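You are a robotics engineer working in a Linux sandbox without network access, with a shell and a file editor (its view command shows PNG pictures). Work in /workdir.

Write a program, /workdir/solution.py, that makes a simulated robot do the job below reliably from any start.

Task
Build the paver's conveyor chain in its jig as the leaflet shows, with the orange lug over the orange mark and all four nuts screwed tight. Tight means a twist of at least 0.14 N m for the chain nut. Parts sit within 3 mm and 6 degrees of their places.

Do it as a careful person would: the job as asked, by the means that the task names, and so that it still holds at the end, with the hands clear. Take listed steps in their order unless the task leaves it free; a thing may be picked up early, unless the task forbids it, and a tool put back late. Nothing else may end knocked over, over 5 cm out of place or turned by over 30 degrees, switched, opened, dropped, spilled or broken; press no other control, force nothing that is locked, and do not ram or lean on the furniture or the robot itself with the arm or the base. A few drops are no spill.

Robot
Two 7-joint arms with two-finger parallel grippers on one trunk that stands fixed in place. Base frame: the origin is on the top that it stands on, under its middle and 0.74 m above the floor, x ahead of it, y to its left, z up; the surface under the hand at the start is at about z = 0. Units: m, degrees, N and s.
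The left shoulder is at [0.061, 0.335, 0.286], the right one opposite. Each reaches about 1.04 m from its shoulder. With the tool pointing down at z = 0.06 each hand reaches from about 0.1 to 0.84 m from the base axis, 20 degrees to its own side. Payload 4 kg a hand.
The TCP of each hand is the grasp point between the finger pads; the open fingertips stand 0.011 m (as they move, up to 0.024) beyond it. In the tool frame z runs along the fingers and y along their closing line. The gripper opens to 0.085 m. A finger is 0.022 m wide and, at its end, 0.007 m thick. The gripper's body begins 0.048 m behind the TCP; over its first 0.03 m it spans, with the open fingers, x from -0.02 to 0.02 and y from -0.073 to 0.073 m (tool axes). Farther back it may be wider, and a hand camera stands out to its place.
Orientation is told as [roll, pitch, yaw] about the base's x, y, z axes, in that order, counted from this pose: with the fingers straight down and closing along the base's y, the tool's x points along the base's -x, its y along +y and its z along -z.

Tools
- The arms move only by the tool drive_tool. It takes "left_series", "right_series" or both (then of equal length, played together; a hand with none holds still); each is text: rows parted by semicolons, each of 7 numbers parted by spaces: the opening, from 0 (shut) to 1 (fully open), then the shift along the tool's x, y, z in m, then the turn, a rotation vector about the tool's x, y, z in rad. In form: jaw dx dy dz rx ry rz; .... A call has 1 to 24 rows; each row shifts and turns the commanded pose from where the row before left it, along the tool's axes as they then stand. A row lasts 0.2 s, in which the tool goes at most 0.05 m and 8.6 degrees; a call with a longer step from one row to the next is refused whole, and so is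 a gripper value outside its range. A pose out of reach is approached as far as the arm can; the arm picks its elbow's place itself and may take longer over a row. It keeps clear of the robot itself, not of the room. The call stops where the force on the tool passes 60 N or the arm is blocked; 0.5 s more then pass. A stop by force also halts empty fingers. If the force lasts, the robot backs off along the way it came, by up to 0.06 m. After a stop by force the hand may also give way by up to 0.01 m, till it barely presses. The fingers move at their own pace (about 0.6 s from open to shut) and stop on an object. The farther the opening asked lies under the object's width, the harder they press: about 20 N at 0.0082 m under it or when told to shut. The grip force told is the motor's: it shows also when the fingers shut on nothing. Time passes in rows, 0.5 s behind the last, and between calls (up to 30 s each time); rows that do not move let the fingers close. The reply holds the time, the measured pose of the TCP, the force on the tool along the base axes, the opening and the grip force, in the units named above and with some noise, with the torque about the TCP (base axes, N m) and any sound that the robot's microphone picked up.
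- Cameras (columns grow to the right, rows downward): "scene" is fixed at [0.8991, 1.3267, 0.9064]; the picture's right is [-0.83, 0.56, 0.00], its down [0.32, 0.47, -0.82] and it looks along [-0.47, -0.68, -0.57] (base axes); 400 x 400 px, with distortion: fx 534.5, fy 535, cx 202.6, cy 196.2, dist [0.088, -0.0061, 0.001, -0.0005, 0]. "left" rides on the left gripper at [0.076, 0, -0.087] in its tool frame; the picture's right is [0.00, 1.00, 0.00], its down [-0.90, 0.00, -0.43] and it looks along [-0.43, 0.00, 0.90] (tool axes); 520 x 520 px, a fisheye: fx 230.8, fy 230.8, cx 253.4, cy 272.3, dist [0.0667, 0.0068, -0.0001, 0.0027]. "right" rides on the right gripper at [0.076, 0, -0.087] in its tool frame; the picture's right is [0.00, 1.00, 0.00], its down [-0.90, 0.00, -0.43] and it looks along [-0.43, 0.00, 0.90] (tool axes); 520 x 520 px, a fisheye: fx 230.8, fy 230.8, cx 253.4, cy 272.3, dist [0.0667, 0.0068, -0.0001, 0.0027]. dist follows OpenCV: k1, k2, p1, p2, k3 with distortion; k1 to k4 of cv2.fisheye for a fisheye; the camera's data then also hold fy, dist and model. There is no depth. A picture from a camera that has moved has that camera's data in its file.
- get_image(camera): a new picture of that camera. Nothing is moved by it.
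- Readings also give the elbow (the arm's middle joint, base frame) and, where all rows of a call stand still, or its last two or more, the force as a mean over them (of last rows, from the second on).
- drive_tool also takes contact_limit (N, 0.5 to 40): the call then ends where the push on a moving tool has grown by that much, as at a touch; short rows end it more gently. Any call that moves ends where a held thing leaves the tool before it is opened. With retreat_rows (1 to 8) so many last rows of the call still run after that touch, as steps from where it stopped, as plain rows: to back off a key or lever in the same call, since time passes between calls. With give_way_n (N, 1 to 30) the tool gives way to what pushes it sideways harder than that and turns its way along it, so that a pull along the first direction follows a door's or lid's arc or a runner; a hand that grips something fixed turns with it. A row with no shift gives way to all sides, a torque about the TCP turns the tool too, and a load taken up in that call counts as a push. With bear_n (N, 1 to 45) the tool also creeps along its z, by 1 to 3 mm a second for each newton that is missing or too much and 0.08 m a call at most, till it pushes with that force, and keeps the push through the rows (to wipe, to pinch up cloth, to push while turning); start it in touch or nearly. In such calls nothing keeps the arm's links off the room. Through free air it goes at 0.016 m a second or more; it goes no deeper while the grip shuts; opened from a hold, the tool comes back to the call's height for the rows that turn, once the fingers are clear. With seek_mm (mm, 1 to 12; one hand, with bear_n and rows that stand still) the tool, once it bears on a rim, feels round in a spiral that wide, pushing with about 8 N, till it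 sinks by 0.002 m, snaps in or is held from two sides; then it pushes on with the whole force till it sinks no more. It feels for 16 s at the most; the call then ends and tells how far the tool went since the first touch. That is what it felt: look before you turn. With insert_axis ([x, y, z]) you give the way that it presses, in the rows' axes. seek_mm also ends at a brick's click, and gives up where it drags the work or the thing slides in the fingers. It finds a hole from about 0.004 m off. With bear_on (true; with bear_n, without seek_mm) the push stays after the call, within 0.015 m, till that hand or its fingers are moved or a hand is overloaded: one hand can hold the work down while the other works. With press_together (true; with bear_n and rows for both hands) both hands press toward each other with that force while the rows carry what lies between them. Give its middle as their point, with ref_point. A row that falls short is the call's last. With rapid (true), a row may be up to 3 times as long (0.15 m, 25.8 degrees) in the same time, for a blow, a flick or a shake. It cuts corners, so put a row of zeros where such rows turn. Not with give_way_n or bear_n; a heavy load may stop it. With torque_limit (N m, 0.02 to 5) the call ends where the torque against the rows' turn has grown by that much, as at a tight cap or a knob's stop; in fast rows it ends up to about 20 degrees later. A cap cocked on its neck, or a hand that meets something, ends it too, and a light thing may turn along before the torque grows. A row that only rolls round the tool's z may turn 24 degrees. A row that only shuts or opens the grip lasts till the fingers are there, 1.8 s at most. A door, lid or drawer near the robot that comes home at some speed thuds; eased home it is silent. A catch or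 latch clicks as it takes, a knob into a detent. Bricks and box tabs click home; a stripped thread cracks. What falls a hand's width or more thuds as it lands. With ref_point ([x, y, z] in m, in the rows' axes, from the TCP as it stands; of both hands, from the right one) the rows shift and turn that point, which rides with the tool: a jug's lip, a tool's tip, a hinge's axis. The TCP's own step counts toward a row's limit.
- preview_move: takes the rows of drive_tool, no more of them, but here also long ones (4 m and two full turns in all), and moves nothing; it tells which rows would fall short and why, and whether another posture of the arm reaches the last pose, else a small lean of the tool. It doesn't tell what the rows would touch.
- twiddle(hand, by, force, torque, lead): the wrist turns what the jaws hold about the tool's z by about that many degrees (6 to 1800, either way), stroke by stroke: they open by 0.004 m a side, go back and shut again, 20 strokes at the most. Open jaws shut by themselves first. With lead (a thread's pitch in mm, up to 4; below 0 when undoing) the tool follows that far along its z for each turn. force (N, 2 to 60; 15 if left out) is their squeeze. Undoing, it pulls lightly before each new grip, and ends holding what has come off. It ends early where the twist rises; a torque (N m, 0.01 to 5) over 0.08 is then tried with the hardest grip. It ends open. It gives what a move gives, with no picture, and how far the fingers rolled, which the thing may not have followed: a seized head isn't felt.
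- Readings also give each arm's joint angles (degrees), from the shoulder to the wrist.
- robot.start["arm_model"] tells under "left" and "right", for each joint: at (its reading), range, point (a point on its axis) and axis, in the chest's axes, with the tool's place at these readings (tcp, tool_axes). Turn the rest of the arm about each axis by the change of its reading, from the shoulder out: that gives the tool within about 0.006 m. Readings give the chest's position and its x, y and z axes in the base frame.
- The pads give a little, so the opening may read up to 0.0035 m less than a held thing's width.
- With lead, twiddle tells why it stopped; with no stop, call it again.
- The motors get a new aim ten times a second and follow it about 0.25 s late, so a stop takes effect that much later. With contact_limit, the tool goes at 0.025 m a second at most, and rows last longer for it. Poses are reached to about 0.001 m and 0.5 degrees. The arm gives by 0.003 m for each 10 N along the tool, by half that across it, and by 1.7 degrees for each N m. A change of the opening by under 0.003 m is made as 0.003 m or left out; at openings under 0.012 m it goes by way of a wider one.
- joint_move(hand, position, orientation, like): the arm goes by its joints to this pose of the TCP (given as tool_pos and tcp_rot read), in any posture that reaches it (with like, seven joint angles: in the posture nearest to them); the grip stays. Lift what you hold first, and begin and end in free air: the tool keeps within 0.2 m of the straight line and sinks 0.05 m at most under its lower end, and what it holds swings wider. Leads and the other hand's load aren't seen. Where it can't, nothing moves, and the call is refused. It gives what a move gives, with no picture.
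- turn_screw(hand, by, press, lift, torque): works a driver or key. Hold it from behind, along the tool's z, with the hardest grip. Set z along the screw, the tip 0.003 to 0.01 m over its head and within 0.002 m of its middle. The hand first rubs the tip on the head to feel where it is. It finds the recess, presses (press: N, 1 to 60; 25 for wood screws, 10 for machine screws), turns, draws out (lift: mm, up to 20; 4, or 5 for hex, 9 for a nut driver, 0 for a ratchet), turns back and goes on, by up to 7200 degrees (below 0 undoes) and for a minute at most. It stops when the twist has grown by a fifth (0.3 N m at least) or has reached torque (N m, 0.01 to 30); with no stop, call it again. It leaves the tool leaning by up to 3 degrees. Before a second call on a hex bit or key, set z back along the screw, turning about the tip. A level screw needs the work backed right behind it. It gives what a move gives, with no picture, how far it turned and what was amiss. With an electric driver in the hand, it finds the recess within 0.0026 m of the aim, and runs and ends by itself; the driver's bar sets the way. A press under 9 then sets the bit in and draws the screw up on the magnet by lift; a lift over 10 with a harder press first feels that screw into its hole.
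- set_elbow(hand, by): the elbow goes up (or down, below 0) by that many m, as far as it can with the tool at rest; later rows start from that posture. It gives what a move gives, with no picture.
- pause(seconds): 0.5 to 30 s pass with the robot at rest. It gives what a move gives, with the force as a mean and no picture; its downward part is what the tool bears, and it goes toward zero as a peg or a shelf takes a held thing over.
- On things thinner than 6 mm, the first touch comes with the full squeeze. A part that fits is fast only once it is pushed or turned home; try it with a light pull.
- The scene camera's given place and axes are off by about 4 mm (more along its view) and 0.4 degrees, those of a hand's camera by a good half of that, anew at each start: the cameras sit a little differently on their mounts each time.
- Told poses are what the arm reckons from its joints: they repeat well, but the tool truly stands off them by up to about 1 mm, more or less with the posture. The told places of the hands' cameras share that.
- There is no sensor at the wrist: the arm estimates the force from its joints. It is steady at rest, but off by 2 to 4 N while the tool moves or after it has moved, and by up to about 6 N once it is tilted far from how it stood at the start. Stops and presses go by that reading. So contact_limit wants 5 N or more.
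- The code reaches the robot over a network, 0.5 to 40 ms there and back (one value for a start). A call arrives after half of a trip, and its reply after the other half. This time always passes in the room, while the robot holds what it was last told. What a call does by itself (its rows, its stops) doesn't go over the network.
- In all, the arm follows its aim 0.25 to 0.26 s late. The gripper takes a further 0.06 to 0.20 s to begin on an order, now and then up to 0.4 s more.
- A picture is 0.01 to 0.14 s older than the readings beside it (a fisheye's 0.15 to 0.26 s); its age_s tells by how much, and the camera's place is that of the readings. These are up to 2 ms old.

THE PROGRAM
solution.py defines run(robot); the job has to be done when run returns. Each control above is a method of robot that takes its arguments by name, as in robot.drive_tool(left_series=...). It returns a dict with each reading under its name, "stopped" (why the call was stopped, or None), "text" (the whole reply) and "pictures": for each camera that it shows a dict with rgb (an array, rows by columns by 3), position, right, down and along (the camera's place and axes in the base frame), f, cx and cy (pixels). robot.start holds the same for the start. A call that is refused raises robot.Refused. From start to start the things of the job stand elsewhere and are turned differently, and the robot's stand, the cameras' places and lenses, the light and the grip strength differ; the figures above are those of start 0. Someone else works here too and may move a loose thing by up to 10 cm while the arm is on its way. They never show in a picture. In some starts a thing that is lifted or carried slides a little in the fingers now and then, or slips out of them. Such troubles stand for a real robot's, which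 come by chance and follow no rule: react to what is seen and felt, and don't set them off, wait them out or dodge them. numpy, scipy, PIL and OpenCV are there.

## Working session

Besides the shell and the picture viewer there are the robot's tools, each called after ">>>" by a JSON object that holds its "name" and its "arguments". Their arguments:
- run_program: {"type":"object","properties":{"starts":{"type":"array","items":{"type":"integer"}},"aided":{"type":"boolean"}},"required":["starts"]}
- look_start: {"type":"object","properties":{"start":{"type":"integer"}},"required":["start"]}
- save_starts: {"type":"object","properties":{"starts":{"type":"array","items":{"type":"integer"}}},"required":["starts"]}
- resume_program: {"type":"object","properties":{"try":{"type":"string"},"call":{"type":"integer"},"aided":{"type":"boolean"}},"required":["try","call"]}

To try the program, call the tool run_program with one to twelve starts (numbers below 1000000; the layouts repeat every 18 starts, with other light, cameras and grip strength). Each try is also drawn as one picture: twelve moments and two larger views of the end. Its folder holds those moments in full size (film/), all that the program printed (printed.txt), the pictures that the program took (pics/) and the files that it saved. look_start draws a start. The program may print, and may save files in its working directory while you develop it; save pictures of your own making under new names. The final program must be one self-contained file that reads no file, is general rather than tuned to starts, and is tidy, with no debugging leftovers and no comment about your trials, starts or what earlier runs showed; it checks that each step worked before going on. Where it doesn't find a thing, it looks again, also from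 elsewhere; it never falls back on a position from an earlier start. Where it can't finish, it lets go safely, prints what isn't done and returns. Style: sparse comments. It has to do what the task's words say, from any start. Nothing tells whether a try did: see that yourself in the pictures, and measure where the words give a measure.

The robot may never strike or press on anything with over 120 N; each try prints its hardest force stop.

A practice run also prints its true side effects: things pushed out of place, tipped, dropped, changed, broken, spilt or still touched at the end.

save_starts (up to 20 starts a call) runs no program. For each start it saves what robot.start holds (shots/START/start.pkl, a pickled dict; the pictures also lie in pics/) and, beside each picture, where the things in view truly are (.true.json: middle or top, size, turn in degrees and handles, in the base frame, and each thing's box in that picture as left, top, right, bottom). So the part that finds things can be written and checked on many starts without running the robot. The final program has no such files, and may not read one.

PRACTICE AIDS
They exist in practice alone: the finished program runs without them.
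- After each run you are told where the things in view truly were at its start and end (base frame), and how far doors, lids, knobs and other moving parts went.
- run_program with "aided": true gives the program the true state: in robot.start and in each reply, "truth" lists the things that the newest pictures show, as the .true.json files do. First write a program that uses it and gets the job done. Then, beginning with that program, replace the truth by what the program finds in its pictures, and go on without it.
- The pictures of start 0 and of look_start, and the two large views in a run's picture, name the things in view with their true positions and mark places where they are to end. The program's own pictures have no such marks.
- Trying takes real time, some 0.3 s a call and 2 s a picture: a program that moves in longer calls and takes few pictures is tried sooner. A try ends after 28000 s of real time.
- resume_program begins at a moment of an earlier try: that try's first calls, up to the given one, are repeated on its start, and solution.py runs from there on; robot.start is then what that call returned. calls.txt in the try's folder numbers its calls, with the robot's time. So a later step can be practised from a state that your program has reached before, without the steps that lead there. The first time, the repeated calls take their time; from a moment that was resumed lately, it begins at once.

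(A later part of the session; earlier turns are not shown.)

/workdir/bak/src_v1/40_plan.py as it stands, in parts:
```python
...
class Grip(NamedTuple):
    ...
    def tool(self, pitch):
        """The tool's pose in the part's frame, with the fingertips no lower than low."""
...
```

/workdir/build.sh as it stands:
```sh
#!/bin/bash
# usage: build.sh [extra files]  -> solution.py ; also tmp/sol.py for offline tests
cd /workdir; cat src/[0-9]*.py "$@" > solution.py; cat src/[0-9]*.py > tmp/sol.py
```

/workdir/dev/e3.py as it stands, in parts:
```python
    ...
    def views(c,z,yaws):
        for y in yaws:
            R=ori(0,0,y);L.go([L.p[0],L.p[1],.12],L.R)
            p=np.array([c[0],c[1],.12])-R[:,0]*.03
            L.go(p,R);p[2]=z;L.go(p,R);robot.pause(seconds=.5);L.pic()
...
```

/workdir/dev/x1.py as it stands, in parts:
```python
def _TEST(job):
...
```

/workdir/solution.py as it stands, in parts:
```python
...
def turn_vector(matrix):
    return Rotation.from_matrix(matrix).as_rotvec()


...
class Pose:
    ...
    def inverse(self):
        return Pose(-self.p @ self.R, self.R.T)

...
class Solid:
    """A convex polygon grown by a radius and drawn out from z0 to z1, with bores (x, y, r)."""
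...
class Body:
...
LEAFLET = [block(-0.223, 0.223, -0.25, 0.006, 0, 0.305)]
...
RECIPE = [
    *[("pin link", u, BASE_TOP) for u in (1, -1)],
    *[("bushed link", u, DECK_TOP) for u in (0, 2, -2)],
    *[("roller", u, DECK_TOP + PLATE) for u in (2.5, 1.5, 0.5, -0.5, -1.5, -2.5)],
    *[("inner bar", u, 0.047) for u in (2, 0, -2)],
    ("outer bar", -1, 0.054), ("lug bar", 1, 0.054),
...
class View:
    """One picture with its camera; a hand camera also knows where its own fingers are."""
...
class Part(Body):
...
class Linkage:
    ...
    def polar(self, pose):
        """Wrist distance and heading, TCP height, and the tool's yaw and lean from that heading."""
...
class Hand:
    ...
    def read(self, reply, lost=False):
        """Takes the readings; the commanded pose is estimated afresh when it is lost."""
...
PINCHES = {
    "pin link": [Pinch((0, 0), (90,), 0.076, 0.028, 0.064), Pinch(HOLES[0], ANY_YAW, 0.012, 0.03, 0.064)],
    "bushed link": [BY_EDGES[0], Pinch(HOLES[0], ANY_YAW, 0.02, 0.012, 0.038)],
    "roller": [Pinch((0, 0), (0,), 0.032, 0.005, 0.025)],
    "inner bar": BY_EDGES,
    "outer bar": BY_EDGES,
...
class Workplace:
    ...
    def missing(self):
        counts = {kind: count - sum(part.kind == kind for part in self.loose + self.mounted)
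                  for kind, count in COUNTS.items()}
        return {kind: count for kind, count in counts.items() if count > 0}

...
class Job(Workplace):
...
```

```bash
cd /workdir && cat src/40_plan.py src/27_stray.py
```

```text
# ---------------------------------------------------------------- planning grasps

class Pinch(NamedTuple):
    """Where the pads close on a part: over a point, between two heights. Yaw 0 closes along its y."""
    point: tuple
    yaws: tuple
    width: float
    low: float
    high: float

    @property
    def opening(self):
        return min(self.width + 0.014, FULL_OPENING)

    @functools.cache
    def tools(self, pitches, backs=(0,)):
        """Poses of the tool in the part's frame, drawn back by so much, in which the pads still bear."""
        tip, tools = fingertip(self.width), []
        pad = np.array([(x, 0, tip - depth) for x in np.linspace(-0.011, 0.011, 12)
                        for depth in np.arange(0, 0.035, 0.001)])
        line = [(*self.point, z) for z in np.arange(self.low, self.high, 0.0003)]
        for yaw, pitch, back in itertools.product(self.yaws, pitches, backs):
            R = pointing_down(yaw, pitch)
            points = pad @ R.T
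            z = self.low - points[:, 2].min()
            centre = points[points[:, 2] + z < self.high, :2].mean(0)
            tool = Pose((*(self.point - centre), z), R) @ Pose(-back * UP)
            across_pad, _, along_pad = tool.local(line).T
            if not back or ((abs(across_pad) < 0.01) & (along_pad < tip - 0.002)).sum() > 12:
                tools.append((tool, 50 * back))
        return tools


ANY_YAW = tuple(range(0, 360, 30))
BY_EDGES = [Pinch((x, 0), (0,), 0.036, 0.0015, PLATE) for x in (0, -0.026)]
# The first pinch of each kind is the one that is firm enough for fitting.
PINCHES = {
    "pin link": [Pinch((0, 0), (90,), 0.076, 0.028, 0.064), Pinch(HOLES[0], ANY_YAW, 0.012, 0.03, 0.064)],
    "bushed link": [BY_EDGES[0], Pinch(HOLES[0], ANY_YAW, 0.02, 0.012, 0.038)],
    "roller": [Pinch((0, 0), (0,), 0.032, 0.005, 0.025)],
    "inner bar": BY_EDGES,
    "outer bar": BY_EDGES,
    "lug bar": [Pinch((0, 0.011), (0, 180), 0.058, 0.0015, PLATE),
                *[Pinch((x, 0), (0, 180), 0.036, 0.0015, PLATE) for x in (-0.036, 0.036)]],
    "nut": [Pinch((0, 0), (0,), 0.019, 0.002, 0.011), Pinch((0, 0), (90,), 0.0219, 0.002, 0.011)],
}
STAGING_COST = 3


class Plan(NamedTuple):
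    cost: float
    hand: Hand
    part: Part
    pinch: Pinch
    tool: Pose
    source: Pose
    target: Pose = None


def station_costs(hand, poses, pinch, bodies):
    """How awkward it is to come straight down to each tool pose; infinite where it can't be done."""
    tools, linkage = stack(poses), hand.linkage
    _, _, _, yaw, side, inward = linkage.polar(tools).T
    roll, lean = abs(yaw - 180) + abs(np.degrees(side)), np.degrees(np.hypot(side, inward))
    spare = np.minimum(linkage.spare(tools), linkage.spare(tools.shifted(CLEAR_HEIGHT * UP)))
    shut = carried(tools, hand_balls(pinch.width))
    able = (spare > 0) & (roll < 166) & (lean < 66)
    able &= (lowest(shut) > 0.0012) & (lowest(shut[:, -len(HAND_BALLS):]) > 0.008)
    costs = lean / 80 + (lean / 60) ** 4 + roll / 600 + np.maximum(roll - 140, 0) / 50
    costs += np.maximum(0.025 - spare, 0) * 30
    for pose in hand.shunned:
        same = norm((tools.R - pose.R).reshape(-1, 9)) < 0.45
        costs += (norm(tools.p - pose.p) < 0.04) * (0.5 + 3 * same)
    if able.any():
        tools = Pose(tools.p[able], tools.R[able])
        shape = carried(tools, hand_balls(pinch.opening))
        swept = [shape + (0, 0, z, 0) for z in (0.002, 0.012, 0.027, 0.05, 0.08)]
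        room = gaps(np.concatenate([*swept, linkage.balls(tools)], 1), bodies, enough=0.015)
        costs[able] += np.where(room.min(1) < 0.0025, np.inf, ((1 - room / 0.015) ** 2).sum(1))
    return np.where(able, costs, np.inf)


def takings(hand, part, pinch, tools, bodies):
    """For each pose of the tool on the part that can be reached, the best way to take it so."""
    sources = alike(part.kind, part.pose)
    costs = station_costs(hand, [source @ tool for tool, _ in tools for source in sources], pinch, bodies)
    return [Plan(cost + row.min(), hand, part, pinch, tool, sources[row.argmin()])
            for (tool, cost), row in zip(tools, costs.reshape(len(tools), -1)) if row.min() < np.inf]


def with_target(plan, targets, costs, bodies):
    costs = costs + station_costs(plan.hand, [target @ plan.tool for target in targets], plan.pinch, bodies)
    return plan._replace(cost=plan.cost + costs.min(), target=targets[costs.argmin()])


def with_landing(plan, landings, bodies):
    """Ends the plan on a free spot. A part let go a little tilted falls upright; else it stays lying."""
    upright = swing(plan.tool.R[:, 2], -UP)
    lean, targets, costs = np.degrees(norm(upright)), [], []
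    for tilt, cost in ((0, 0), (12, 0.4), (24, 0.8), (lean, 5)) if lean > 35 else ((0, 0),):
        tilted = Pose(R=turn(upright * tilt / max(lean, 1)))
        tilted = tilted.shifted(-lowest(carried(tilted, rim_balls(plan.part.kind))) * UP)
        targets += [pose @ tilted for pose, _ in landings]
        costs += [cost + later + norm(pose.p - plan.source.p) for pose, later in landings]
    return with_target(plan, targets, np.array(costs), bodies)


def cheapest(plans):
    return min((plan for plan in plans if plan.cost < np.inf), key=lambda plan: plan.cost, default=None)


def fitting_plan(hand, part, seat, bodies):
    """The best way to bring the part straight to its seat; a far-stretched arm is less exact."""
    if part.pose.tilt > 15:
        return None
    pinch, others = PINCHES[part.kind][0], [body for body in bodies if body is not part]
    tools = pinch.tools((0,) if part.kind == "nut" else tuple(range(-30, 31, 10)))
    stretch = 25 * max(hand.linkage.distance(seat.p) - 0.55, 0)
    targets = alike(part.kind, seat, any_yaw=part.kind == "nut")
    return cheapest(with_target(plan, targets, stretch, others) for plan in takings(hand, part, pinch, tools, bodies))


def staging_plan(hand, part, landings, bodies):
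    """The best way to stand the part on a free spot, from where it can be fitted."""
    plans, best = [], None
    for index, pinch in enumerate(PINCHES[part.kind]):
        tools = pinch.tools(tuple(range(-100, 101, 10)), (0, 0.004, 0.008, 0.012))
        plans += takings(hand, part, pinch, [(tool, cost + (index > 0)) for tool, cost in tools], bodies)
    for plan in sorted(plans, key=lambda plan: plan.cost)[:40]:
        if landings and (best is None or plan.cost + 0.3 < best.cost):
            plan = with_landing(plan, landings, [body for body in bodies if body is not part])
            best = cheapest([plan, best or plan])
    return best and best._replace(cost=best.cost + STAGING_COST, target=None)


# ---------------------------------------------------------------- finding a fallen part

RESTS = {"pin link": (0, 101.5), "bushed link": (0, 104, 104, 180), "roller": (0, 90), "nut": (0, 90)}
SIGHTS = np.array([about("z", 137.508 * k) @ about("y", np.degrees(np.arccos(1 - (k + 0.5) / 80))) @ UP
                   for k in range(160)])
BINS = 8


def settled(kind, pose):
    """The attitude of rest on the bench or the rack that is close to this pose, or None."""
    if kind == "roller":
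        pose = pose @ level(0, 0, 0, np.degrees(np.arctan2(-pose.R[2, 0], pose.R[2, 1])))
    for variant, roll in itertools.product(alike(kind, pose), RESTS.get(kind, [0])):
        R = about("z", variant.yaw) @ about("x", roll)
        rest = Pose(variant(middle(kind)) - R @ middle(kind), R)
        height = lowest(carried(rest, rim_balls(kind)))
        for support in (0, RACK_TOP):
            if norm(turn_vector(R.T @ variant.R)) < 0.11 and abs(height - support) < 0.003:
                return rest.shifted((support - height) * UP)
    return None


@functools.cache
def templates(kind):
    """For each direction of sight, edge points (about the shape's middle) with their directions."""
    body, found = Body(SHAPES[kind]), []
    for eye in middle(kind) + 0.25 * SIGHTS:
        points, along, outside = all_contours(body, eye, 0.002)
        edges = np.hstack([points - middle(kind), along])[unhidden(outside, eye, [body])]
        found.append(edges[np.linspace(0, len(edges) - 1, 48).astype(int)])
    return np.array(found)


def direction_bins(normals):
    return np.round(np.arctan2(normals[..., 1], normals[..., 0]) * BINS / np.pi).astype(int) % BINS


def unprinted(view, leaflet):
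    """The open part of the picture without the leaflet's page."""
    mask = view.open.copy()
    if leaflet is not None:
        corners = np.array([(-0.22, 0, 0), (0.22, 0, 0), (0.22, 0, 0.3), (-0.22, 0, 0.3)])
        outline = np.linspace(corners, np.roll(corners, -1, 0), 20, axis=1).reshape(-1, 3)
        cv2.fillPoly(mask, [view.project(leaflet.pose(outline)).astype(np.int32)], 0)
    return mask > 0


def strange_edges(view, mask, known):
    """For each direction, the distance (px) to an edge that is neither grain nor part of a known body."""
    tones = cv2.GaussianBlur(view.tones, (3, 3), 0.6)
    hue = tones[..., 1:] / (tones[..., :1] + 0.1)
    foreign = (norm(hue - np.median(hue[mask], 0)) > 0.12) | (abs(tones[..., 0] - 1.1) > 0.65)
    gain = 200 / (0.5 + tones[..., :1] / 2)
    gx, gy = ((cv2.Sobel(tones, -1, dx, 1 - dx) * gain).astype(np.int16) for dx in (1, 0))
    edges = (cv2.Canny(gx, gy, 50, 100, L2gradient=True) > 0) & mask & grown(foreign)
    gx, gy = gx.astype(float), gy.astype(float)
    angle = np.arctan2(2 * (gx * gy).sum(-1), (gx * gx - gy * gy).sum(-1)) / 2 * BINS / np.pi
    facing = [abs(wrap(angle - k, BINS)) for k in range(BINS)]
    explained = np.zeros((BINS, *edges.shape), bool)
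    for body in known:
        points, along = visible_edges(view, body, [other for other in known if other is not body])
        pixels, normals = across(view, body.pose(points), along @ body.pose.R.T)
        explained[(direction_bins(normals), *np.round(pixels).astype(int).T[::-1])] = True
    for k in range(BINS):
        edges &= ~(grown(explained[k]) & (facing[k] < 1.5))
    return np.array([cv2.distanceTransform(np.uint8(~edges | (off > 1)), cv2.DIST_L2, 3) for off in facing])


def grown(mask):
    return cv2.dilate(np.uint8(mask), np.ones((5, 5), np.uint8)) > 0


class StraySearch:
    """Looks for a part in any attitude by climbing from random guesses to the unexplained edges."""

    def __init__(self, views, jig, parts, leaflet):
        self.views, self.known, self.hiding = views, [Body(JIG, jig), *parts], [Body(DECK, jig), *parts]
        self.masks = [unprinted(view, leaflet) for view in views]
        self.distances = [strange_edges(view, mask, self.known) for view, mask in zip(views, self.masks)]
        self.chance = np.random.default_rng(0)

    def scores(self, kind, poses, tolerance):
        """How well the edges match for each of a stack of poses of the part's middle."""
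        total, count = 0, 0.7
        for view, mask, distance in zip(self.views, self.masks, self.distances):
            sight = ((view.camera.p - poses.p)[:, None] @ poses.R)[:, 0]
            edges = templates(kind)[(sight @ SIGHTS.T).argmax(1)][:, ::2 if tolerance > 4 else 1]
            points, along = (half @ poses.R.transpose(0, 2, 1) for half in np.split(edges, 2, -1))
            pixels, normals = across(view, points + poses.p[:, None], along)
            column, row = np.moveaxis(np.round(pixels).astype(int).clip(0, view.size - 1), -1, 0)
            match = np.maximum(1 - (distance[direction_bins(normals), row, column] / tolerance) ** 2, 0)
            total, count = total + (mask[row, column] * match).mean(1), count + mask[row, column].mean(1)
        return total / count

    def guesses(self, kind, centre, radius, count, tumbled):
        """Poses of the part's middle, mostly where all views show edges of many directions."""
        spots = self.chance.uniform((-radius, -radius, 0.005), (radius, radius, 0.03 + 0.05 * tumbled), (300, 300, 3))
        spots[..., :2] += centre[:2]
        variety = [View.pick(np.where(mask, np.exp(-distance / 12).mean(0), np.float32(0.2)), view.project(spots))
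                   for view, mask, distance in zip(self.views, self.masks, self.distances)]
        weight = np.prod(np.maximum(variety, 0.02), 0, float).ravel() ** (4 / len(variety))
        spots = self.chance.choice(spots.reshape(-1, 3), count, p=weight / weight.sum())
        if tumbled:
            return Pose(spots, Rotation.random(count, self.chance).as_matrix())
        angles = self.chance.choice(RESTS.get(kind, [0]), count), self.chance.uniform(0, 360, count)
        R = Rotation.from_euler("xz", np.transpose(angles), degrees=True).as_matrix()
        depth = (R[:, 2] @ (rim_balls(kind)[:, :3] - middle(kind)).T).min(1)
        spots[:, 2] = self.chance.choice((0, 0, RACK_TOP), count) - depth
        return Pose(spots, R)

    def climb(self, kind, poses):
        size = np.ptp(rim_balls(kind)[:, 0]) / 3 + 0.005
        for keep, tolerance in ((800, 8), (500, 7), (300, 6), (200, 5), (120, 4), (80, 3), (50, 3), (30, 2.5)):
            best = np.argsort(-self.scores(kind, poses, tolerance))[:keep]
            poses = Pose(poses.p[best], poses.R[best])
            for _ in range(3):
                steps = self.chance.normal(0, 4e-4 * tolerance, (12, keep, 6)) * np.linspace(0, 1, 12)[:, None, None]
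                turns = Rotation.from_rotvec(steps[..., 3:].reshape(-1, 3) / size).as_matrix()
                p, R = poses.p + steps[..., :3], turns.reshape(12, keep, 3, 3) @ poses.R
                scores = self.scores(kind, Pose(p.reshape(-1, 3), R.reshape(-1, 3, 3)), tolerance)
                best = scores.reshape(12, keep).argmax(0), np.arange(keep)
                poses = Pose(p[best], R[best])
        return [Pose(p, R) @ Pose(-middle(kind)) for p, R in zip(poses.p, poses.R)]

    def verified(self, kind, pose):
        """The part as fitted from this pose; its score is 0 if it could not lie there."""
        pose, support = fit(self.views, Part(kind, pose), (0.005, 0.005, 0.005, 0.1, 0.1, 0.1), self.hiding)
        rest = settled(kind, pose)
        if rest is not None:
            rest, resting = fit(self.views, Part(kind, rest), ON_BENCH, self.hiding)
            if resting > support - 0.15:
                pose, support = rest, max(support, resting)
        part, rim = Part(kind, max(alike(kind, pose), key=lambda pose: pose.R[2, 2])), carried(pose, rim_balls(kind))
        seen = sum(len(visible_edges(view, part, self.hiding)[0]) > 24 for view in self.views)
        if seen > 1 and -0.004 < min(lowest(rim), clearance(rim, self.known)) < 0.004 + RACK_TOP:
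            part.score = support + 0.5 * self.scores(kind, stack([pose @ Pose(middle(kind))]), 2.5)[0]
        return part

    def find(self, kind, centre, radius, hints):
        found = [self.verified(kind, pose) for pose in hints]
        for tumbled, count in ((False, 20000), (True, 60000)):
            poses = self.climb(kind, self.guesses(kind, centre, radius, count, tumbled))
            found += [self.verified(kind, pose) for pose in poses[:8]]
            best = max(found, key=lambda part: part.score)
            if best.score > 0.95:
                break
        return best if best.score > 0.7 else None
```

```bash
cd /workdir && cat src/20_vision.py src/25_find.py
```

```text
# ---------------------------------------------------------------- seeing

class View:
    """One picture with its camera; a hand camera also knows where its own fingers are."""

    def __init__(self, picture, tool=None, opening=None, mount_error=np.zeros(6)):
        axes = np.array([picture["right"], picture["down"], picture["along"]], float).T
        self.told = Pose(picture["position"], turn(turn_vector(axes)))
        self.camera = self.told.nudged(mount_error)
        self.focal = np.array([picture["f"], picture.get("fy", picture["f"])], float)
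        self.centre = np.array([picture["cx"], picture["cy"]], float)
        self.dist, self.fisheye = picture["dist"], picture.get("model") == "fisheye"
        self.tool = tool
        rgb = np.asarray(picture["rgb"], np.float32)
        self.size = np.array(rgb.shape[1::-1])
        self.frame, self.fingers = self.masks(rgb, opening)
        self.open = self.frame & (1 - cv2.dilate(self.fingers, np.ones((5, 5), np.uint8)))
        self.rgb = rgb / np.median(rgb[self.open > 0].mean(-1))
        red, green, blue = np.moveaxis(self.rgb, -1, 0)
        self.tones = np.dstack([(red + green + blue) / 3, 0.8 * (red - blue), green - (red + blue) / 2])

    def masks(self, rgb, opening):
        frame, fingers = np.ones(rgb.shape[:2], np.uint8), np.zeros(rgb.shape[:2], np.uint8)
        if self.fisheye:
            lit = np.argwhere(cv2.blur(rgb.max(-1), (5, 5)) > 14)[:, ::-1]
            frame[:] = 0
            cv2.fillConvexPoly(frame, cv2.convexHull(lit.astype(np.int32)), 1)
        frame = cv2.erode(frame, np.ones((13, 13), np.uint8), borderValue=0)
        if self.tool is not None:
            for box in gripper_boxes(opening):
                grid = np.array(list(itertools.product(*[np.linspace(*span, 4) for span in box])))
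                hull = cv2.convexHull(self.project(self.tool(grid)).astype(np.int32))
                cv2.fillConvexPoly(fingers, hull, 1)
        return frame, fingers

    def project(self, points):
        x, y, z = np.moveaxis(self.camera.local(points), -1, 0)
        k = self.dist
        if self.fisheye:
            radius = np.hypot(x, y) + 1e-12
            angle = np.minimum(np.arctan2(radius, z), 1.6)
            s = angle ** 2
            scale = angle * (1 + s * (k[0] + s * (k[1] + s * (k[2] + s * k[3])))) / radius
        else:
            z = np.maximum(z, 1e-3)
            s = np.minimum((x ** 2 + y ** 2) / z ** 2, 1.0)
            scale = (1 + s * (k[0] + s * k[1])) / z
        return self.centre + self.focal * np.stack([x * scale, y * scale], -1)

    @staticmethod
    def pick(image, pixels, method=cv2.INTER_LINEAR):
        pixels = np.asarray(pixels, np.float32)
        flat = pixels if pixels.ndim == 3 else pixels[:, None]
        values = cv2.remap(image, flat[..., 0], flat[..., 1], method)
        return values if pixels.ndim == 3 else values[:, 0]

    def shows(self, points):
        pixels = self.project(points)
        shown = self.pick(self.frame, pixels, cv2.INTER_NEAREST) > 0
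        if self.tool is not None:
            behind = self.tool.local(points)[..., 0] < 0.02
            shown &= ~(behind & (self.pick(self.fingers, pixels, cv2.INTER_NEAREST) > 0))
        return shown

    def quality(self, points):
        """Greater for points that are seen from near by and from above."""
        sight = self.camera.p - points
        return sight[..., 2] ** 2 / norm(sight) ** 5

    def colours(self, points):
        return self.pick(self.rgb, self.project(points))


def gripper_boxes(opening):
    """Boxes in the tool frame that cover the gripper as its camera sees it."""
    tip, half = fingertip(opening), opening / 2
    finger = [((-0.012, 0.012), (half - 0.001, half + 0.009), (tip - 0.04, tip + 0.0015)),
              ((-0.012, 0.012), (half, half + 0.016), (tip - 0.04, tip - 0.015)),
              ((-0.018, 0.021), (half - 0.001, half + 0.034), (tip - 0.06, tip - 0.036)),
              ((-0.018, 0.021), (0.7 * half, 0.075), (-0.07, tip - 0.055)),
              ((-0.018, 0.024), (0.0, 0.08), (-0.11, -0.05))]
    return finger + [(x, (-y[1], -y[0]), z) for x, y, z in finger]


def arc(centre, radius, first, last, spacing):
    count = max(int(round(radius * (last - first) / spacing)), 0)
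    angles = first + (np.arange(count) + 0.5) * (last - first) / max(count, 1)
    outward = np.column_stack([np.cos(angles), np.sin(angles)])
    return centre + radius * outward, outward


def rims(solid, spacing):
    """Points and outward normals round a solid's outline and its bores."""
    if len(solid.corners) == 1:
        pieces = [arc(solid.corners[0], solid.radius, 0, 2 * np.pi, spacing)]
    else:
        facing = np.arctan2(-solid.sides[:, 0], solid.sides[:, 1])
        pieces = []
        for corner, side, before, angle in zip(solid.corners, solid.sides, np.roll(facing, 1), facing):
            pieces.append(arc(corner, solid.radius, before, before + (angle - before) % (2 * np.pi), spacing))
            count = max(int(norm(side) / spacing), 1)
            outward = np.tile([np.cos(angle), np.sin(angle)], (count, 1))
            along = (np.arange(count)[:, None] + 0.5) / count
            pieces.append((corner + along * side + solid.radius * outward, outward))
    for x, y, r in solid.bores:
        points, outward = arc((x, y), r, 0, 2 * np.pi, spacing)
        pieces.append((points, -outward))
    return [np.vstack(column) for column in zip(*pieces)]


def contours(solid, eye, spacing):
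    """A solid's edges and flanks from an eye: points, directions, points just outside."""
    def lifted(flat, z):
        return np.column_stack([flat, np.broadcast_to(z, len(flat))])

    flat, outward = rims(solid, spacing)
    along = lifted(outward[:, ::-1] * (-1, 1), 0)
    if solid.z0 == solid.z1:
        return [(lifted(flat, solid.z0), along, lifted(flat, solid.z0 + 0.001))]
    bevel = solid.chamfer / 2
    pieces = [(lifted(flat - bevel * outward, z), along, lifted(flat + 3e-4 * outward, z + inward))
              for z, inward in ((solid.z1 - bevel, -3e-4), (solid.z0, 3e-4))]
    if len(solid.corners) == 1:
        sight = eye[:2] - solid.corners[0]
        if norm(sight) > 2 * solid.radius:
            spread = np.arccos(solid.radius / norm(sight))
            heights = np.arange(solid.z0 + 0.003, solid.z1 - 0.002, 1.5 * spacing)
            for angle in np.arctan2(sight[1], sight[0]) + np.array([-spread, spread]):
                outward = np.tile([np.cos(angle), np.sin(angle)], (len(heights), 1))
                flat = solid.corners[0] + solid.radius * outward
                pieces.append((lifted(flat, heights), np.tile(UP, (len(heights), 1)),
                               lifted(flat + 3e-4 * outward, heights)))
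    return pieces


def unhidden(points, eye, bodies):
    sight = (eye - points) / norm(eye - points)[:, None]
    steps = np.concatenate([[0, 0.001, 0.002, 0.004], np.arange(0.007, 0.13, 0.004)])
    rays = points[:, None] + steps[:, None] * sight[:, None]
    low, high = rays.min((0, 1)), rays.max((0, 1))
    clear = np.ones(len(points), bool)
    for body in bodies:
        if norm(body.pose.p - np.clip(body.pose.p, low, high)) > body.extent:
            continue
        samples = body.pose.local(rays)
        for solid in body.solids:
            near = ((samples > solid.low) & (samples < solid.high)).all(-1)
            if near.any():
                clear[np.nonzero(near)[0][solid.distance(samples[near]) < -1e-4]] = False
    return clear


def all_contours(body, eye, spacing):
    pieces = [piece for solid in body.solids for piece in contours(solid, body.pose.local(eye), spacing)]
    return [np.vstack(column) for column in zip(*pieces)]


def visible_edges(view, body, others=(), spacing=0.002, near=None):
    """The body's edge points that the view can show, and their directions, in the body's frame."""
    points, along, outside = all_contours(body, view.camera.p, spacing)
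    seen = view.shows(body.pose(points))
    if near is not None:
        seen &= norm(body.pose(points)[:, :2] - near[:2]) < 0.14
    if seen.any():
        seen[seen] = unhidden(body.pose(outside[seen]), view.camera.p, [body, *others])
    return points[seen], along[seen]


def edge_strength(view, pixels, normals, offsets):
    """Contrast across the normals at each offset (px) along them."""
    def tones(shift):
        return view.pick(view.tones, pixels[:, None] + (offsets + shift)[:, None] * normals[:, None])
    before, after = tones(-0.8), tones(0.8)
    return norm(after - before) / (0.5 + (before[..., 0] + after[..., 0]) / 4)


def across(view, points, along):
    pixels = view.project(points)
    tangent = view.project(points + 1e-4 * along) - pixels
    return pixels, tangent[..., ::-1] * (-1, 1) / (norm(tangent)[..., None] + 1e-9)


def match_edges(view, points, along, window):
    """For each edge point: the offset (px) of a picture edge, its weight, and px per m of shift."""
    pixels, normals = across(view, points, along)
    offsets = np.arange(-window - 0.5, window + 0.6, 0.5)
    strength = edge_strength(view, pixels, normals, offsets)
    left, middle, right = strength[:, :-2], strength[:, 1:-1], strength[:, 2:]
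    merit = np.sqrt(middle) * np.exp(-0.5 * (offsets[1:-1] / window) ** 2)
    merit = merit * ((middle >= left) & (middle > right))
    best = np.arange(len(points)), merit.argmax(1)
    bend = np.minimum(left[best] - 2 * middle[best] + right[best], -1e-6)
    offset = offsets[best[1] + 1] + np.clip(0.25 * (left[best] - right[best]) / bend, -0.25, 0.25)
    weight = np.clip((middle[best] - 0.04) / 0.12, 0, 1) * (merit[best] > 0)
    slopes = [((view.project(points + 1e-4 * axis) - pixels) * normals).sum(-1) for axis in np.eye(3)]
    return offset, weight, np.column_stack(slopes) / 1e-4


def leverage(pose, points, slopes):
    """How each edge offset changes with a nudge of the pose that carries the points."""
    slopes = slopes @ pose.R
    return np.hstack([slopes, np.cross(pose.local(points), slopes)])


def robust_step(jacobian, offsets, weights, scale, spread, so_far):
    """Least squares that discounts outliers and keeps so_far + step within about the spread."""
    step, prior = np.zeros(len(spread)), 1 / np.asarray(spread, float) ** 2
    for softness in (3, 1.5, 1, 1):
        w = weights / (1 + ((offsets - jacobian @ step) / (softness * scale)) ** 2) ** 2
        step = np.linalg.solve(jacobian.T @ (w[:, None] * jacobian) + np.diag(prior),
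                               jacobian.T @ (w * offsets) - prior * so_far)
    return step


def fit(views, body, freedom, others=(), riders=(), axes=np.eye(3), windows=(4, 2.5, 1.5, 1.5), near=None):
    """Moves a body onto the picture edges; returns its pose and the share of its edges found.

    freedom holds the spread allowed for shifts along and turns about the axes. The others
    only hide edges; the riders move with the body. With near, only edges round that point count.
    """
    pose, so_far = body.pose, np.zeros(6)
    spread = np.maximum(freedom, 1e-7)
    for index, window in enumerate(windows):
        if index == 0 or (index == len(windows) - 2 and not riders):
            group = [Body(body.solids, pose), *riders]
            edges = []
            for view, member in itertools.product(views, group):
                hiding = [other for other in (*group, *others) if other is not member]
                points, along = visible_edges(view, member, hiding, near=near)
                if len(points) > 8:
                    edges.append((view, pose.local(member.pose(points)), along @ member.pose.R.T @ pose.R))
            if not edges:
                return pose, 0.0
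        found = [(pose(points), *match_edges(view, pose(points), along @ pose.R.T, window))
                 for view, points, along in edges]
        points, offsets, weights, slopes = (np.concatenate(column) for column in zip(*found))
        jacobian = leverage(Pose(pose.p, axes), points, slopes)
        step = robust_step(jacobian, offsets, weights, 0.5 * window, spread, so_far)
        pose, so_far = Pose(pose.p + axes @ step[:3], turn(axes @ step[3:]) @ pose.R), so_far + step
    return pose, float(np.mean(weights * (np.abs(offsets - jacobian @ step) < 1.0)))


def calibrate(views, body):
    """Finds the camera's mounting error and the body's place on the bench from several views."""
    pose, mount, moved = body.pose, np.zeros(6), np.zeros(6)
    spread = [0.01] * 3 + [0.02] * 3 + [0.05, 0.05, 1e-7, 1e-7, 1e-7, 0.1]
    for window in (10, 8, 5, 3, 2, 1.5, 1.5):
        found = []
        for view in views:
            points, along = visible_edges(view, Body(body.solids, pose), spacing=0.004)
            offsets, weights, slopes = match_edges(view, pose(points), along @ pose.R.T, window)
            jacobian = [-leverage(view.camera, pose(points), slopes), leverage(pose, pose(points), slopes)]
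            found.append((np.hstack(jacobian), offsets, weights))
        jacobian, offsets, weights = (np.concatenate(column) for column in zip(*found))
        step = robust_step(jacobian, offsets, weights, 0.5 * window, spread, np.append(mount, moved))
        mount, moved, pose = mount + step[:6], moved + step[6:], pose.nudged(step[6:])
        for view in views:
            view.camera = view.told.nudged(mount)
    return mount, pose, float(np.mean(weights * (np.abs(offsets) < 1.0)))


# ---------------------------------------------------------------- finding things

ON_BENCH = (0.004, 0.004, 0, 0, 0, 0.1)


class Chart:
    """A grid over the bench on which pictures are laid flat; rows run along y, columns along x."""

    def __init__(self, low, high, cell):
        self.low, self.cell = np.array(low[:2], float), cell
        self.blocks = np.ceil((np.array(high[:2]) - self.low) / cell / 8).astype(int)

    def place(self, column, row):
        return self.low + self.cell * np.stack([column, row], -1)

    def enlarged(self, coarse):
        return cv2.resize(coarse.astype(np.float32), None, fx=8, fy=8)

    def lay(self, view, image, z):
        """The image as it falls on the plane at height z, and how well each place is seen."""
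        flat = self.place(*np.meshgrid(*[np.arange(count) * 8 + 3.5 for count in self.blocks]))
        points = np.dstack([flat, np.full(flat.shape[:2], z)])
        pixels = self.enlarged(view.project(points))
        quality = self.enlarged(view.quality(points)) * View.pick(view.open, pixels, cv2.INTER_NEAREST)
        return View.pick(image, pixels), quality

    def blend(self, views, z, measure):
        total, weight = 0, 1e-6
        for view in views:
            values, quality = measure(view, z)
            total, weight = total + values * quality[..., None], weight + quality[..., None]
        return total / weight

    def tint(self, views, z, test):
        """The share of the views in which each place passes a colour test."""
        def passes(view, z):
            rgb, quality = self.lay(view, view.rgb, z)
            return test(rgb)[..., None], np.sign(quality)
        return self.blend(views, z, passes)[..., 0].astype(np.float32)

    def grain(self, views, z):
        """Edge directions as (cos, sin) of twice their angle, shorter where the edge is faint."""
        def directions(view, z):
            tones, quality = self.lay(view, view.tones, z)
            gx, gy = (cv2.Sobel(tones, -1, dx, 1 - dx, scale=1.25e-4 / self.cell) for dx in (1, 0))
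            xx, yy, xy = (gx * gx).sum(-1), (gy * gy).sum(-1), (gx * gy).sum(-1)
            power = xx + yy + (0.025 + 0.015 * tones[..., 0]) ** 2
            return np.dstack([xx - yy, 2 * xy]) / power[..., None], quality
        return self.blend(views, z, directions)

    def outline_score(self, grain, points, normals):
        half = int(np.abs(points).max() / self.cell) + 3
        kernel = np.zeros((2 * half + 1, 2 * half + 1, 2), np.float32)
        columns, rows = np.round(points / self.cell).astype(int).T + half
        nx, ny = normals.T
        np.add.at(kernel, (rows, columns), np.column_stack([nx * nx - ny * ny, 2 * nx * ny]) / len(points))
        return sum(cv2.filter2D(grain[..., k], -1, kernel[..., k], borderType=cv2.BORDER_CONSTANT)
                   for k in (0, 1))


def blue(rgb):
    return (rgb[..., 2] > 1.45 * rgb[..., 0]) & (rgb[..., 2] > 0.25)


def orange(rgb):
    return (rgb[..., 0] > 1.45 * rgb[..., 1]) & (rgb[..., 0] > 1.8 * rgb[..., 2]) & (rgb[..., 0] > 0.6)


def brass(rgb):
    return (rgb[..., 2] < 0.8 * rgb[..., 0]) & ~orange(rgb)


def grey(rgb):
    return rgb[..., 2] > 0.75 * rgb[..., 0]


def white(rgb):
    return (rgb.min(-1) > 1.15) & (rgb.max(-1) < 1.3 * rgb.min(-1))


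def find_by_colour(views, zones, least, centre, radius, yaws):
    """The level pose round a centre in which zones (solid, colour test, weight) match best, or None."""
    chart = Chart(centre[:2] - radius - 0.26, centre[:2] + radius + 0.26, 0.004)
    tints = {test: chart.tint(views, solid.z1, test) for solid, test, _ in zones}
    offsets = np.dstack([*np.meshgrid(*[np.arange(-64, 65) * chart.cell] * 2), np.zeros((129, 129))])
    near = norm(chart.place(*np.meshgrid(*[np.arange(8 * count) for count in chart.blocks])) - centre[:2]) < radius
    found = None
    for yaw in yaws:
        kernels = dict.fromkeys(tints, 0)
        for solid, test, weight in zones:
            inside = solid.distance(level(0, 0, -solid.z1, yaw).local(offsets)) <= 0
            kernels[test] = kernels[test] + weight * inside / inside.sum()
        score = sum(cv2.filter2D(tints[test], -1, kernels[test], borderType=cv2.BORDER_CONSTANT)
                    for test in tints)
        _, top, _, (column, row) = cv2.minMaxLoc(score * near)
        if top > least:
            least, found = top, level(*chart.place(column, row), 0, yaw)
    return found


def find_jig(views):
    zones = [(JIG[0], blue, 2.5), (block(-0.235, 0.235, -0.075, 0.075, 0, BASE_TOP), blue, -2.5),
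             (block(0.028, 0.1, 0.027, 0.05, 0, BASE_TOP), orange, 0.3)]
    return find_by_colour(views, zones, 0.35, np.array([0.35, 0]), 0.55, range(0, 360, 3))


def find_leaflet(views, jig):
    """The stand of the leaflet that leans behind the jig, or None."""
    zones = [(block(-0.21, 0.21, -0.03, 0, 0, 0), white, 2), (block(-0.24, 0.24, -0.03, 0.03, 0, 0), white, -2.3),
             (block(-0.21, 0.21, -0.12, 0, 0, 0), white, 0.5)]
    foot = find_by_colour(views, zones, 0.3, jig((0, -0.18, 0)), 0.14, jig.yaw + np.arange(-20, 21, 2))
    if foot is None:
        return None
    page = Body([PAGE], foot @ Pose(R=about("x", -60)))
    pose, support = fit(views, page, (0.02, 0.02, 0, 0, 0, 0.05), windows=(10, 8, 5, 3, 2, 2))
    return Body(LEAFLET, pose @ Pose(R=about("x", 90))) if support > 0.4 else None


@functools.cache
def rim_balls(kind):
    """Points round a shape's edges."""
    return np.array([(x, y, z, 0.0) for solid in SHAPES[kind] for x, y in rims(solid, 0.006)[0]
                     for z in (solid.z0, solid.z1)])


def middle(kind):
    return (rim_balls(kind).min(0) + rim_balls(kind).max(0))[:3] / 2


def alike(kind, pose, any_yaw=False):
    """The poses in which a part would look the same; turned over only if it isn't upright."""
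    step = 15 if any_yaw or kind == "roller" else SYMMETRY[kind]
    poses = [pose @ level(0, 0, 0, yaw) for yaw in range(0, 360, step)]
    if "link" not in kind and pose.tilt > 30:
        poses += [pose @ Pose(2 * middle(kind) * UP, about("y", 180)) for pose in poses]
    return poses


class Part(Body):
    def __init__(self, kind, pose, score=0.0):
        super().__init__(SHAPES[kind], pose)
        self.kind, self.score = kind, score

    def footprint(self):
        """Balls through the part's middle that reach down to the bench."""
        along = (0,) if self.kind in ("roller", "nut") else (-0.04, -0.02, 0, 0.02, 0.04)
        spots = self.pose([(x, 0, 0) for x in along])[:, :2]
        return np.array([(x, y, z, 0.014 if self.kind == "roller" else 0.009) for x, y in spots for z in (0.003, 0.016)])


@functools.cache
def features(kind):
    """A shape's edges from straight above, in groups of height, points and normals."""
    groups = {}
    for solid in SHAPES[kind]:
        flat, outward = rims(solid, 0.001)
        beside = np.column_stack([flat + 3e-4 * outward, np.full(len(flat), solid.z1 - 3e-4)])
        seen = unhidden(beside, 10 * UP, [Body(SHAPES[kind])])
        in_bore = Solid(solid.corners, solid.radius, -1, 1).distance(beside) < 0
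        for bore in (False, True):
            rows = np.hstack([flat - solid.chamfer / 2 * outward, outward])[seen & (in_bore == bore)]
            if len(rows) and not (bore and kind == "bushed link" and solid.z0 == 0):
                groups.setdefault((solid.z1, bore), []).append(rows)
    return [(z, *np.hsplit(np.vstack(rows), 2)) for (z, _), rows in groups.items()]


LIKENESS = {"lug bar": 0.45, "bushed link": 0.3, "pin link": 0.28, "inner bar": 0.45, "outer bar": 0.28,
            "roller": 0.36, "nut": 0.42}


class Search:
    """Looks for parts that stand level in a piece of the bench."""

    def __init__(self, views, low, high):
        self.views, self.chart = views, Chart(low, high, 0.00125)
        self.grain = functools.cache(lambda z: cv2.GaussianBlur(self.chart.grain(views, z), (3, 3), 0.6))
        self.seeds = functools.cache(self.seeds)

    def seeds(self, kind, z):
        """Places where the outline of this kind may stand at height z."""
        top, points, normals = features(kind)[0]
        best, best_yaw = -1, 0
        for yaw in range(0, SYMMETRY[kind], 20 if kind == "nut" else 6):
            R = about("z", yaw)[:2, :2]
            score = self.chart.outline_score(self.grain(round(z + top, 4)), points @ R.T, normals @ R.T)
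            best_yaw, best = np.where(score > best, yaw, best_yaw), np.maximum(score, best)
        peaks = np.argwhere((best > 0.25) & (best == cv2.dilate(best, np.ones((11, 11)))))
        return [level(*self.chart.place(column, row), z, best_yaw[row, column])
                for row, column in sorted(peaks, key=lambda at: -best[tuple(at)])[:40]]

    def likeness(self, kind, pose):
        scores = []
        for top, points, normals in features(kind):
            cells = (points @ pose.R[:2, :2].T + pose.p[:2] - self.chart.low) / self.chart.cell
            nx, ny = pose.R[:2, :2] @ normals.T
            cos, sin = View.pick(self.grain(round(pose.p[2] + top, 4)), cells).T
            scores.append(np.mean(cos * (nx * nx - ny * ny) + sin * 2 * nx * ny))
        return 0.5 * (np.mean(scores) + np.min(scores))

    def candidates(self, kind, z):
        found = []
        for seed in self.seeds(kind if kind in ("roller", "nut") else "outer bar", z):
            poses = [seed, seed @ level(0, 0, 0, 180)]
            for size in (1, 0.5):
                steps = size * np.diag([0.0015, 0.0015, 0, 0, 0, 0.04])[[0, 1, 5]]
                for step in steps:
                    pose = max(poses, key=lambda pose: self.likeness(kind, pose))
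                    poses = [pose, pose.nudged(step), pose.nudged(-step)]
            found.append(max((Part(kind, pose, self.likeness(kind, pose)) for pose in poses),
                             key=lambda part: part.score))
        return found

    def parts(self, wanted, known):
        """Up to so many parts of each wanted kind that do not overlap the known bodies."""
        found = []
        for kind in LIKENESS:
            heights = (RACK_TOP, 0) if "bar" in kind else (0,)
            options = [part for z in heights if wanted.get(kind) for part in self.candidates(kind, z)]
            for part in sorted(options, key=lambda part: -part.score):
                enough = sum(other.kind == kind for other in found) >= wanted[kind]
                if enough or part.score < LIKENESS[kind]:
                    break
                if clearance(part.footprint(), known + found) > -0.002 and coloured(self.views, part):
                    found.append(part)
        return found


def coloured(views, part):
    """Whether the part's top shows its kind's colour in the nearest views."""
    solid = part.solids[0]
    flat = [(x, y) for x in (-0.012, 0, 0.012) for y in (-0.012, 0, 0.012)]
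    if part.kind in ("roller", "nut"):
        flat = arc((0, 0), solid.bores[0][2] + 0.002, 0, 2 * np.pi, 0.004)[0]
    points = part.pose([(x, y, solid.z1) for x, y in flat])
    views = [view for view in views if view.shows(points).mean() > 0.5]
    views = sorted(views, key=lambda view: -view.quality(part.pose.p))[:3]
    test = {"lug bar": orange, "nut": brass}.get(part.kind, grey)
    return any(test(view.colours(points[view.shows(points)]).mean(0)) for view in views)
```

```bash
cd /workdir && cat > dev/dbg.py <<'EOF'


# ---- dev only
import pickle as _pk, time as _tm
np.set_printoptions(precision=2,suppress=True,linewidth=200)
_LOG=open('dbg.txt','w');_N=[0];_JOB=[None];_LAST=[{}];_CALLS=[0];_STATES={}
def dbg(*a):
    print(f"{_LAST[0].get('time_s',0):6.1f}",*a,file=_LOG,flush=True)
def _rel(a,b):
    d=a.inverse()@b;return f'{d.p*1e3} {np.degrees(turn_vector(d.R))}'
def _wrap(cls,name,after=None,before=None):
    f=getattr(cls,name)
    def g(self,*a,**k):
        if before:before(self,*a,**k)
        try: r=f(self,*a,**k)
        except Trouble as e:
            if not hasattr(e,'told'): dbg('  TROUBLE in',name,':',e);e.told=1
            raise
        if after:after(self,r,*a,**k)
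        return r
    setattr(cls,name,g)
def _init(self,r,robot):_JOB[0]=self
_wrap(Job,'__init__',_init)
_View0=View.__init__
def _vi(self,picture,tool=None,opening=None,mount_error=np.zeros(6)):
    _View0(self,picture,tool,opening,mount_error);self.args=(picture,tool and (tool.p,tool.R),opening,np.array(mount_error))
View.__init__=_vi
_P=lambda p:(p.p,p.R)
_B=lambda b:([(x.corners,x.radius,x.z0,x.z1,x.bores,x.chamfer) for x in b.solids],_P(b.pose))
_val=lambda h,k:np.array(_LAST[0].get(f'{h.name}_{k}',0))
def _look(self,v,hand):
    _N[0]+=1;v.n=_N[0];pic=dict(v.args[0]);pic['rgb']=cv2.imencode('.png',np.asarray(pic['rgb']))[1]
    _pk.dump(dict(pic=pic,tool=v.args[1],opening=v.args[2],mount=v.args[3],hand=hand.name,q=_val(hand,'joint angles'),call=_CALLS[0],jig=self.jig and _P(self.jig),
        leaflet=self.leaflet and _P(self.leaflet.pose),rack=[_B(b) for b in self.rack],
        loose=[(p.kind,*_P(p.pose)) for p in self.loose],mounted=[(p.kind,*_P(p.pose)) for p in self.mounted],fits=[]),open(f'v{v.n:03d}.pkl','wb'))
    dbg('  look',v.n,hand.name,hand.pose.p*1e3,'w',round(hand.width*1e3,1),'call',_CALLS[0])
_wrap(Workplace,'look',_look)
_fit0=fit;_FITS=[];_QUIET=[0]
def fit(views,body,freedom,*a,**k):
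    pose,s=_fit0(views,body,freedom,*a,**k);kind=getattr(body,'kind','jig')
    if not _QUIET[0]:
        _FITS.append((getattr(views[0],'n',0),kind,_P(body.pose),_P(pose),s))
        dbg('     fit',kind,body.pose.p*1e3,_rel(body.pose,pose),f'{s:.2f}')
    return pose,s
def _quiet(cls,name):
    f=getattr(cls,name)
    def g(*a,**k):
        _QUIET[0]+=1
        try:return f(*a,**k)
        finally:_QUIET[0]-=1
    setattr(cls,name,g)
_quiet(StraySearch,'find')
_wrap(StraySearch,'find',lambda s,r,kind,c,*a:dbg('   stray',kind,c*1e3,[v.n for v in s.views],r and (r.pose.p*1e3,'tilt %.0f'%r.pose.tilt,'score %.2f'%r.score)))
_cal0=calibrate
def calibrate(v,b):
    r=_cal0(v,b);dbg('calib',len(v),r[0]*1e3,r[1].p*1e3,round(r[1].yaw,2),round(r[2],2));return r
def _drive(self,r,poses,**o):
    if o or r or 1<len(poses)<4:
        dbg('    drive',len(poses),'z %.1f'%(poses[-1].p[2]*1e3),'miss',(self.pose.p-poses[-1].p)*1e3,np.degrees(turn_vector(self.pose.R@poses[-1].R.T)),'F',_val(self,'wrist_force'),'w %.1f'%(self.width*1e3),('STOP '+r) if r else '')
_wrap(Hand,'drive',_drive)
_wrap(Hand,'jaws',lambda s,r,o:dbg('    jaws',round(o,3),'w %.1f'%(s.width*1e3),_val(s,'grip_force'),'F',_val(s,'wrist_force')))
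_wrap(Hand,'travel',lambda s,r,g,*a:r or dbg('    NO WAY',s.name,g.p,s.linkage.polar(g)))
_wrap(Job,'choose',lambda s,r,*a:dbg(' plan',r.hand.name,r.part.pose.p*1e3,'tilt %.0f'%r.part.pose.tilt,'cost %.1f'%r.cost,'pitch %.0f'%(180-r.tool.tilt),'pinch',PINCHES[r.part.kind].index(r.pinch),'STAGING' if r.target is None else ''))
_wrap(Job,'learn',lambda s,r:dbg(' learnt; missing',s.missing(),'leaflet',s.leaflet is not None))
_wrap(Job,'put_down',lambda s,r:dbg(' PUT DOWN',s.loose[-1].kind,s.loose[-1].pose.p*1e3))
_wrap(Job,'measure_held',lambda s,r,v:dbg('   held',_rel(s.plan.tool.inverse(),s.held)))
def _dump(s,*a):
    i=RECIPE.index(a);dbg('STEP',i,*a,'call',_CALLS[0])
    _STATES[i]=dict(call=_CALLS[0],step=i,jig=_P(s.jig),furniture=[_B(b) for b in s.furniture],rack=[_B(b) for b in s.rack],leaflet=s.leaflet and _P(s.leaflet.pose),
        loose=[(p.kind,*_P(p.pose)) for p in s.loose],
        mounted=[(p.kind,*_P(p.pose)) for p in s.mounted],busy=[h.name for h in s.busy],
        hands={h.name:(h.mount_error,_P(h.aim),h.opening) for h in s.hands},start={k:v for k,v in s.robot.start.items() if k in('arm_model','chest position','chest axes')})
    _pk.dump(_STATES,open('states.pkl','wb'));_pk.dump(_FITS,open('fits.pkl','wb'))
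_wrap(Job,'step',before=_dump)
_wrap(Job,'hunt',before=lambda s,k,p,h:dbg(' HUNT',k,p*1e3))
_RESUME=_TEST=None
for _n in('mount','fetch','free_hands','finish','confirm'):_wrap(Job,_n)
_run0=run
def run(robot):
    class R:
        start=dict(robot.start);Refused=robot.Refused
        def __getattr__(s,n):
            f=getattr(robot,n)
            def g(**k):
                _CALLS[0]+=1
                try:r=f(**k)
                except robot.Refused as e:dbg('    REFUSED',n,e);raise
                if 'left_tool_pos' in r:_LAST[0]=r
                if n!='twiddle' and 'sound' in r.get('text',''):dbg('    SOUND',[l for l in r['text'].split('\n') if 'sound' in l])
                if n=='preview_move' and ('fall short' in r['text'] or 'no clear' in r['text']):dbg('    preview',r['text'][:150].replace('\n',' '))
                if n=='twiddle':
                    h=k['hand'];dbg('   ',n,k,r[h+'_tool_pos'],r[h+'_tcp_rot'],r[h+'_grip_width'],r['stopped'],'|',[l for l in r['text'].split('\n') if not l.startswith(('left_','right_','chest','time_s'))])
                return r
            return g
    if _RESUME:
        S=_pk.loads(_RESUME);R.start.update(S['start']);_CALLS[0]=S['call']
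        def learn(s):
            B=lambda l:[Body([Solid(*x) for x in b],Pose(*p)) for b,p in l]
            s.jig=Pose(*S['jig']);s.furniture=B(S['furniture']);s.rack=B(S['rack']);s.leaflet=S['leaflet'] and Body(LEAFLET,Pose(*S['leaflet']))
            s.loose=[Part(k,Pose(p,R_)) for k,p,R_ in S['loose']];s.mounted=[Part(k,Pose(p,R_)) for k,p,R_ in S['mounted']]
            s.busy=[h for h in s.hands if h.name in S['busy']];s.last_seen=s.jig.p
            for h in s.hands:h.mount_error,a,h.opening=S['hands'][h.name];h.aim=Pose(*a);h.agreed=8
        Job.learn=learn;_step=Job.step
        if _TEST:
            j=Job(R());learn(j)
            return _TEST(j)
        Job.step=lambda s,*a:_step(s,*a) if S['step']<=RECIPE.index(a)<S['until'] else None
    t=_tm.time()
    try:_run0(R())
    finally:dbg('END real',round(_tm.time()-t));_pk.dump(_FITS,open('fits.pkl','wb'))
EOF
./build.sh dev/dbg.py && python -c "import ast;ast.parse(open('solution.py').read())" && ls runs | tail -5; du -sh runs; df -h /workdir | tail -1
```

```text
012_start27
012_start28
012_start29
012_start32
013_start25
1.1G	runs
/dev/vda        252G  2.6G   79G   4% /
```

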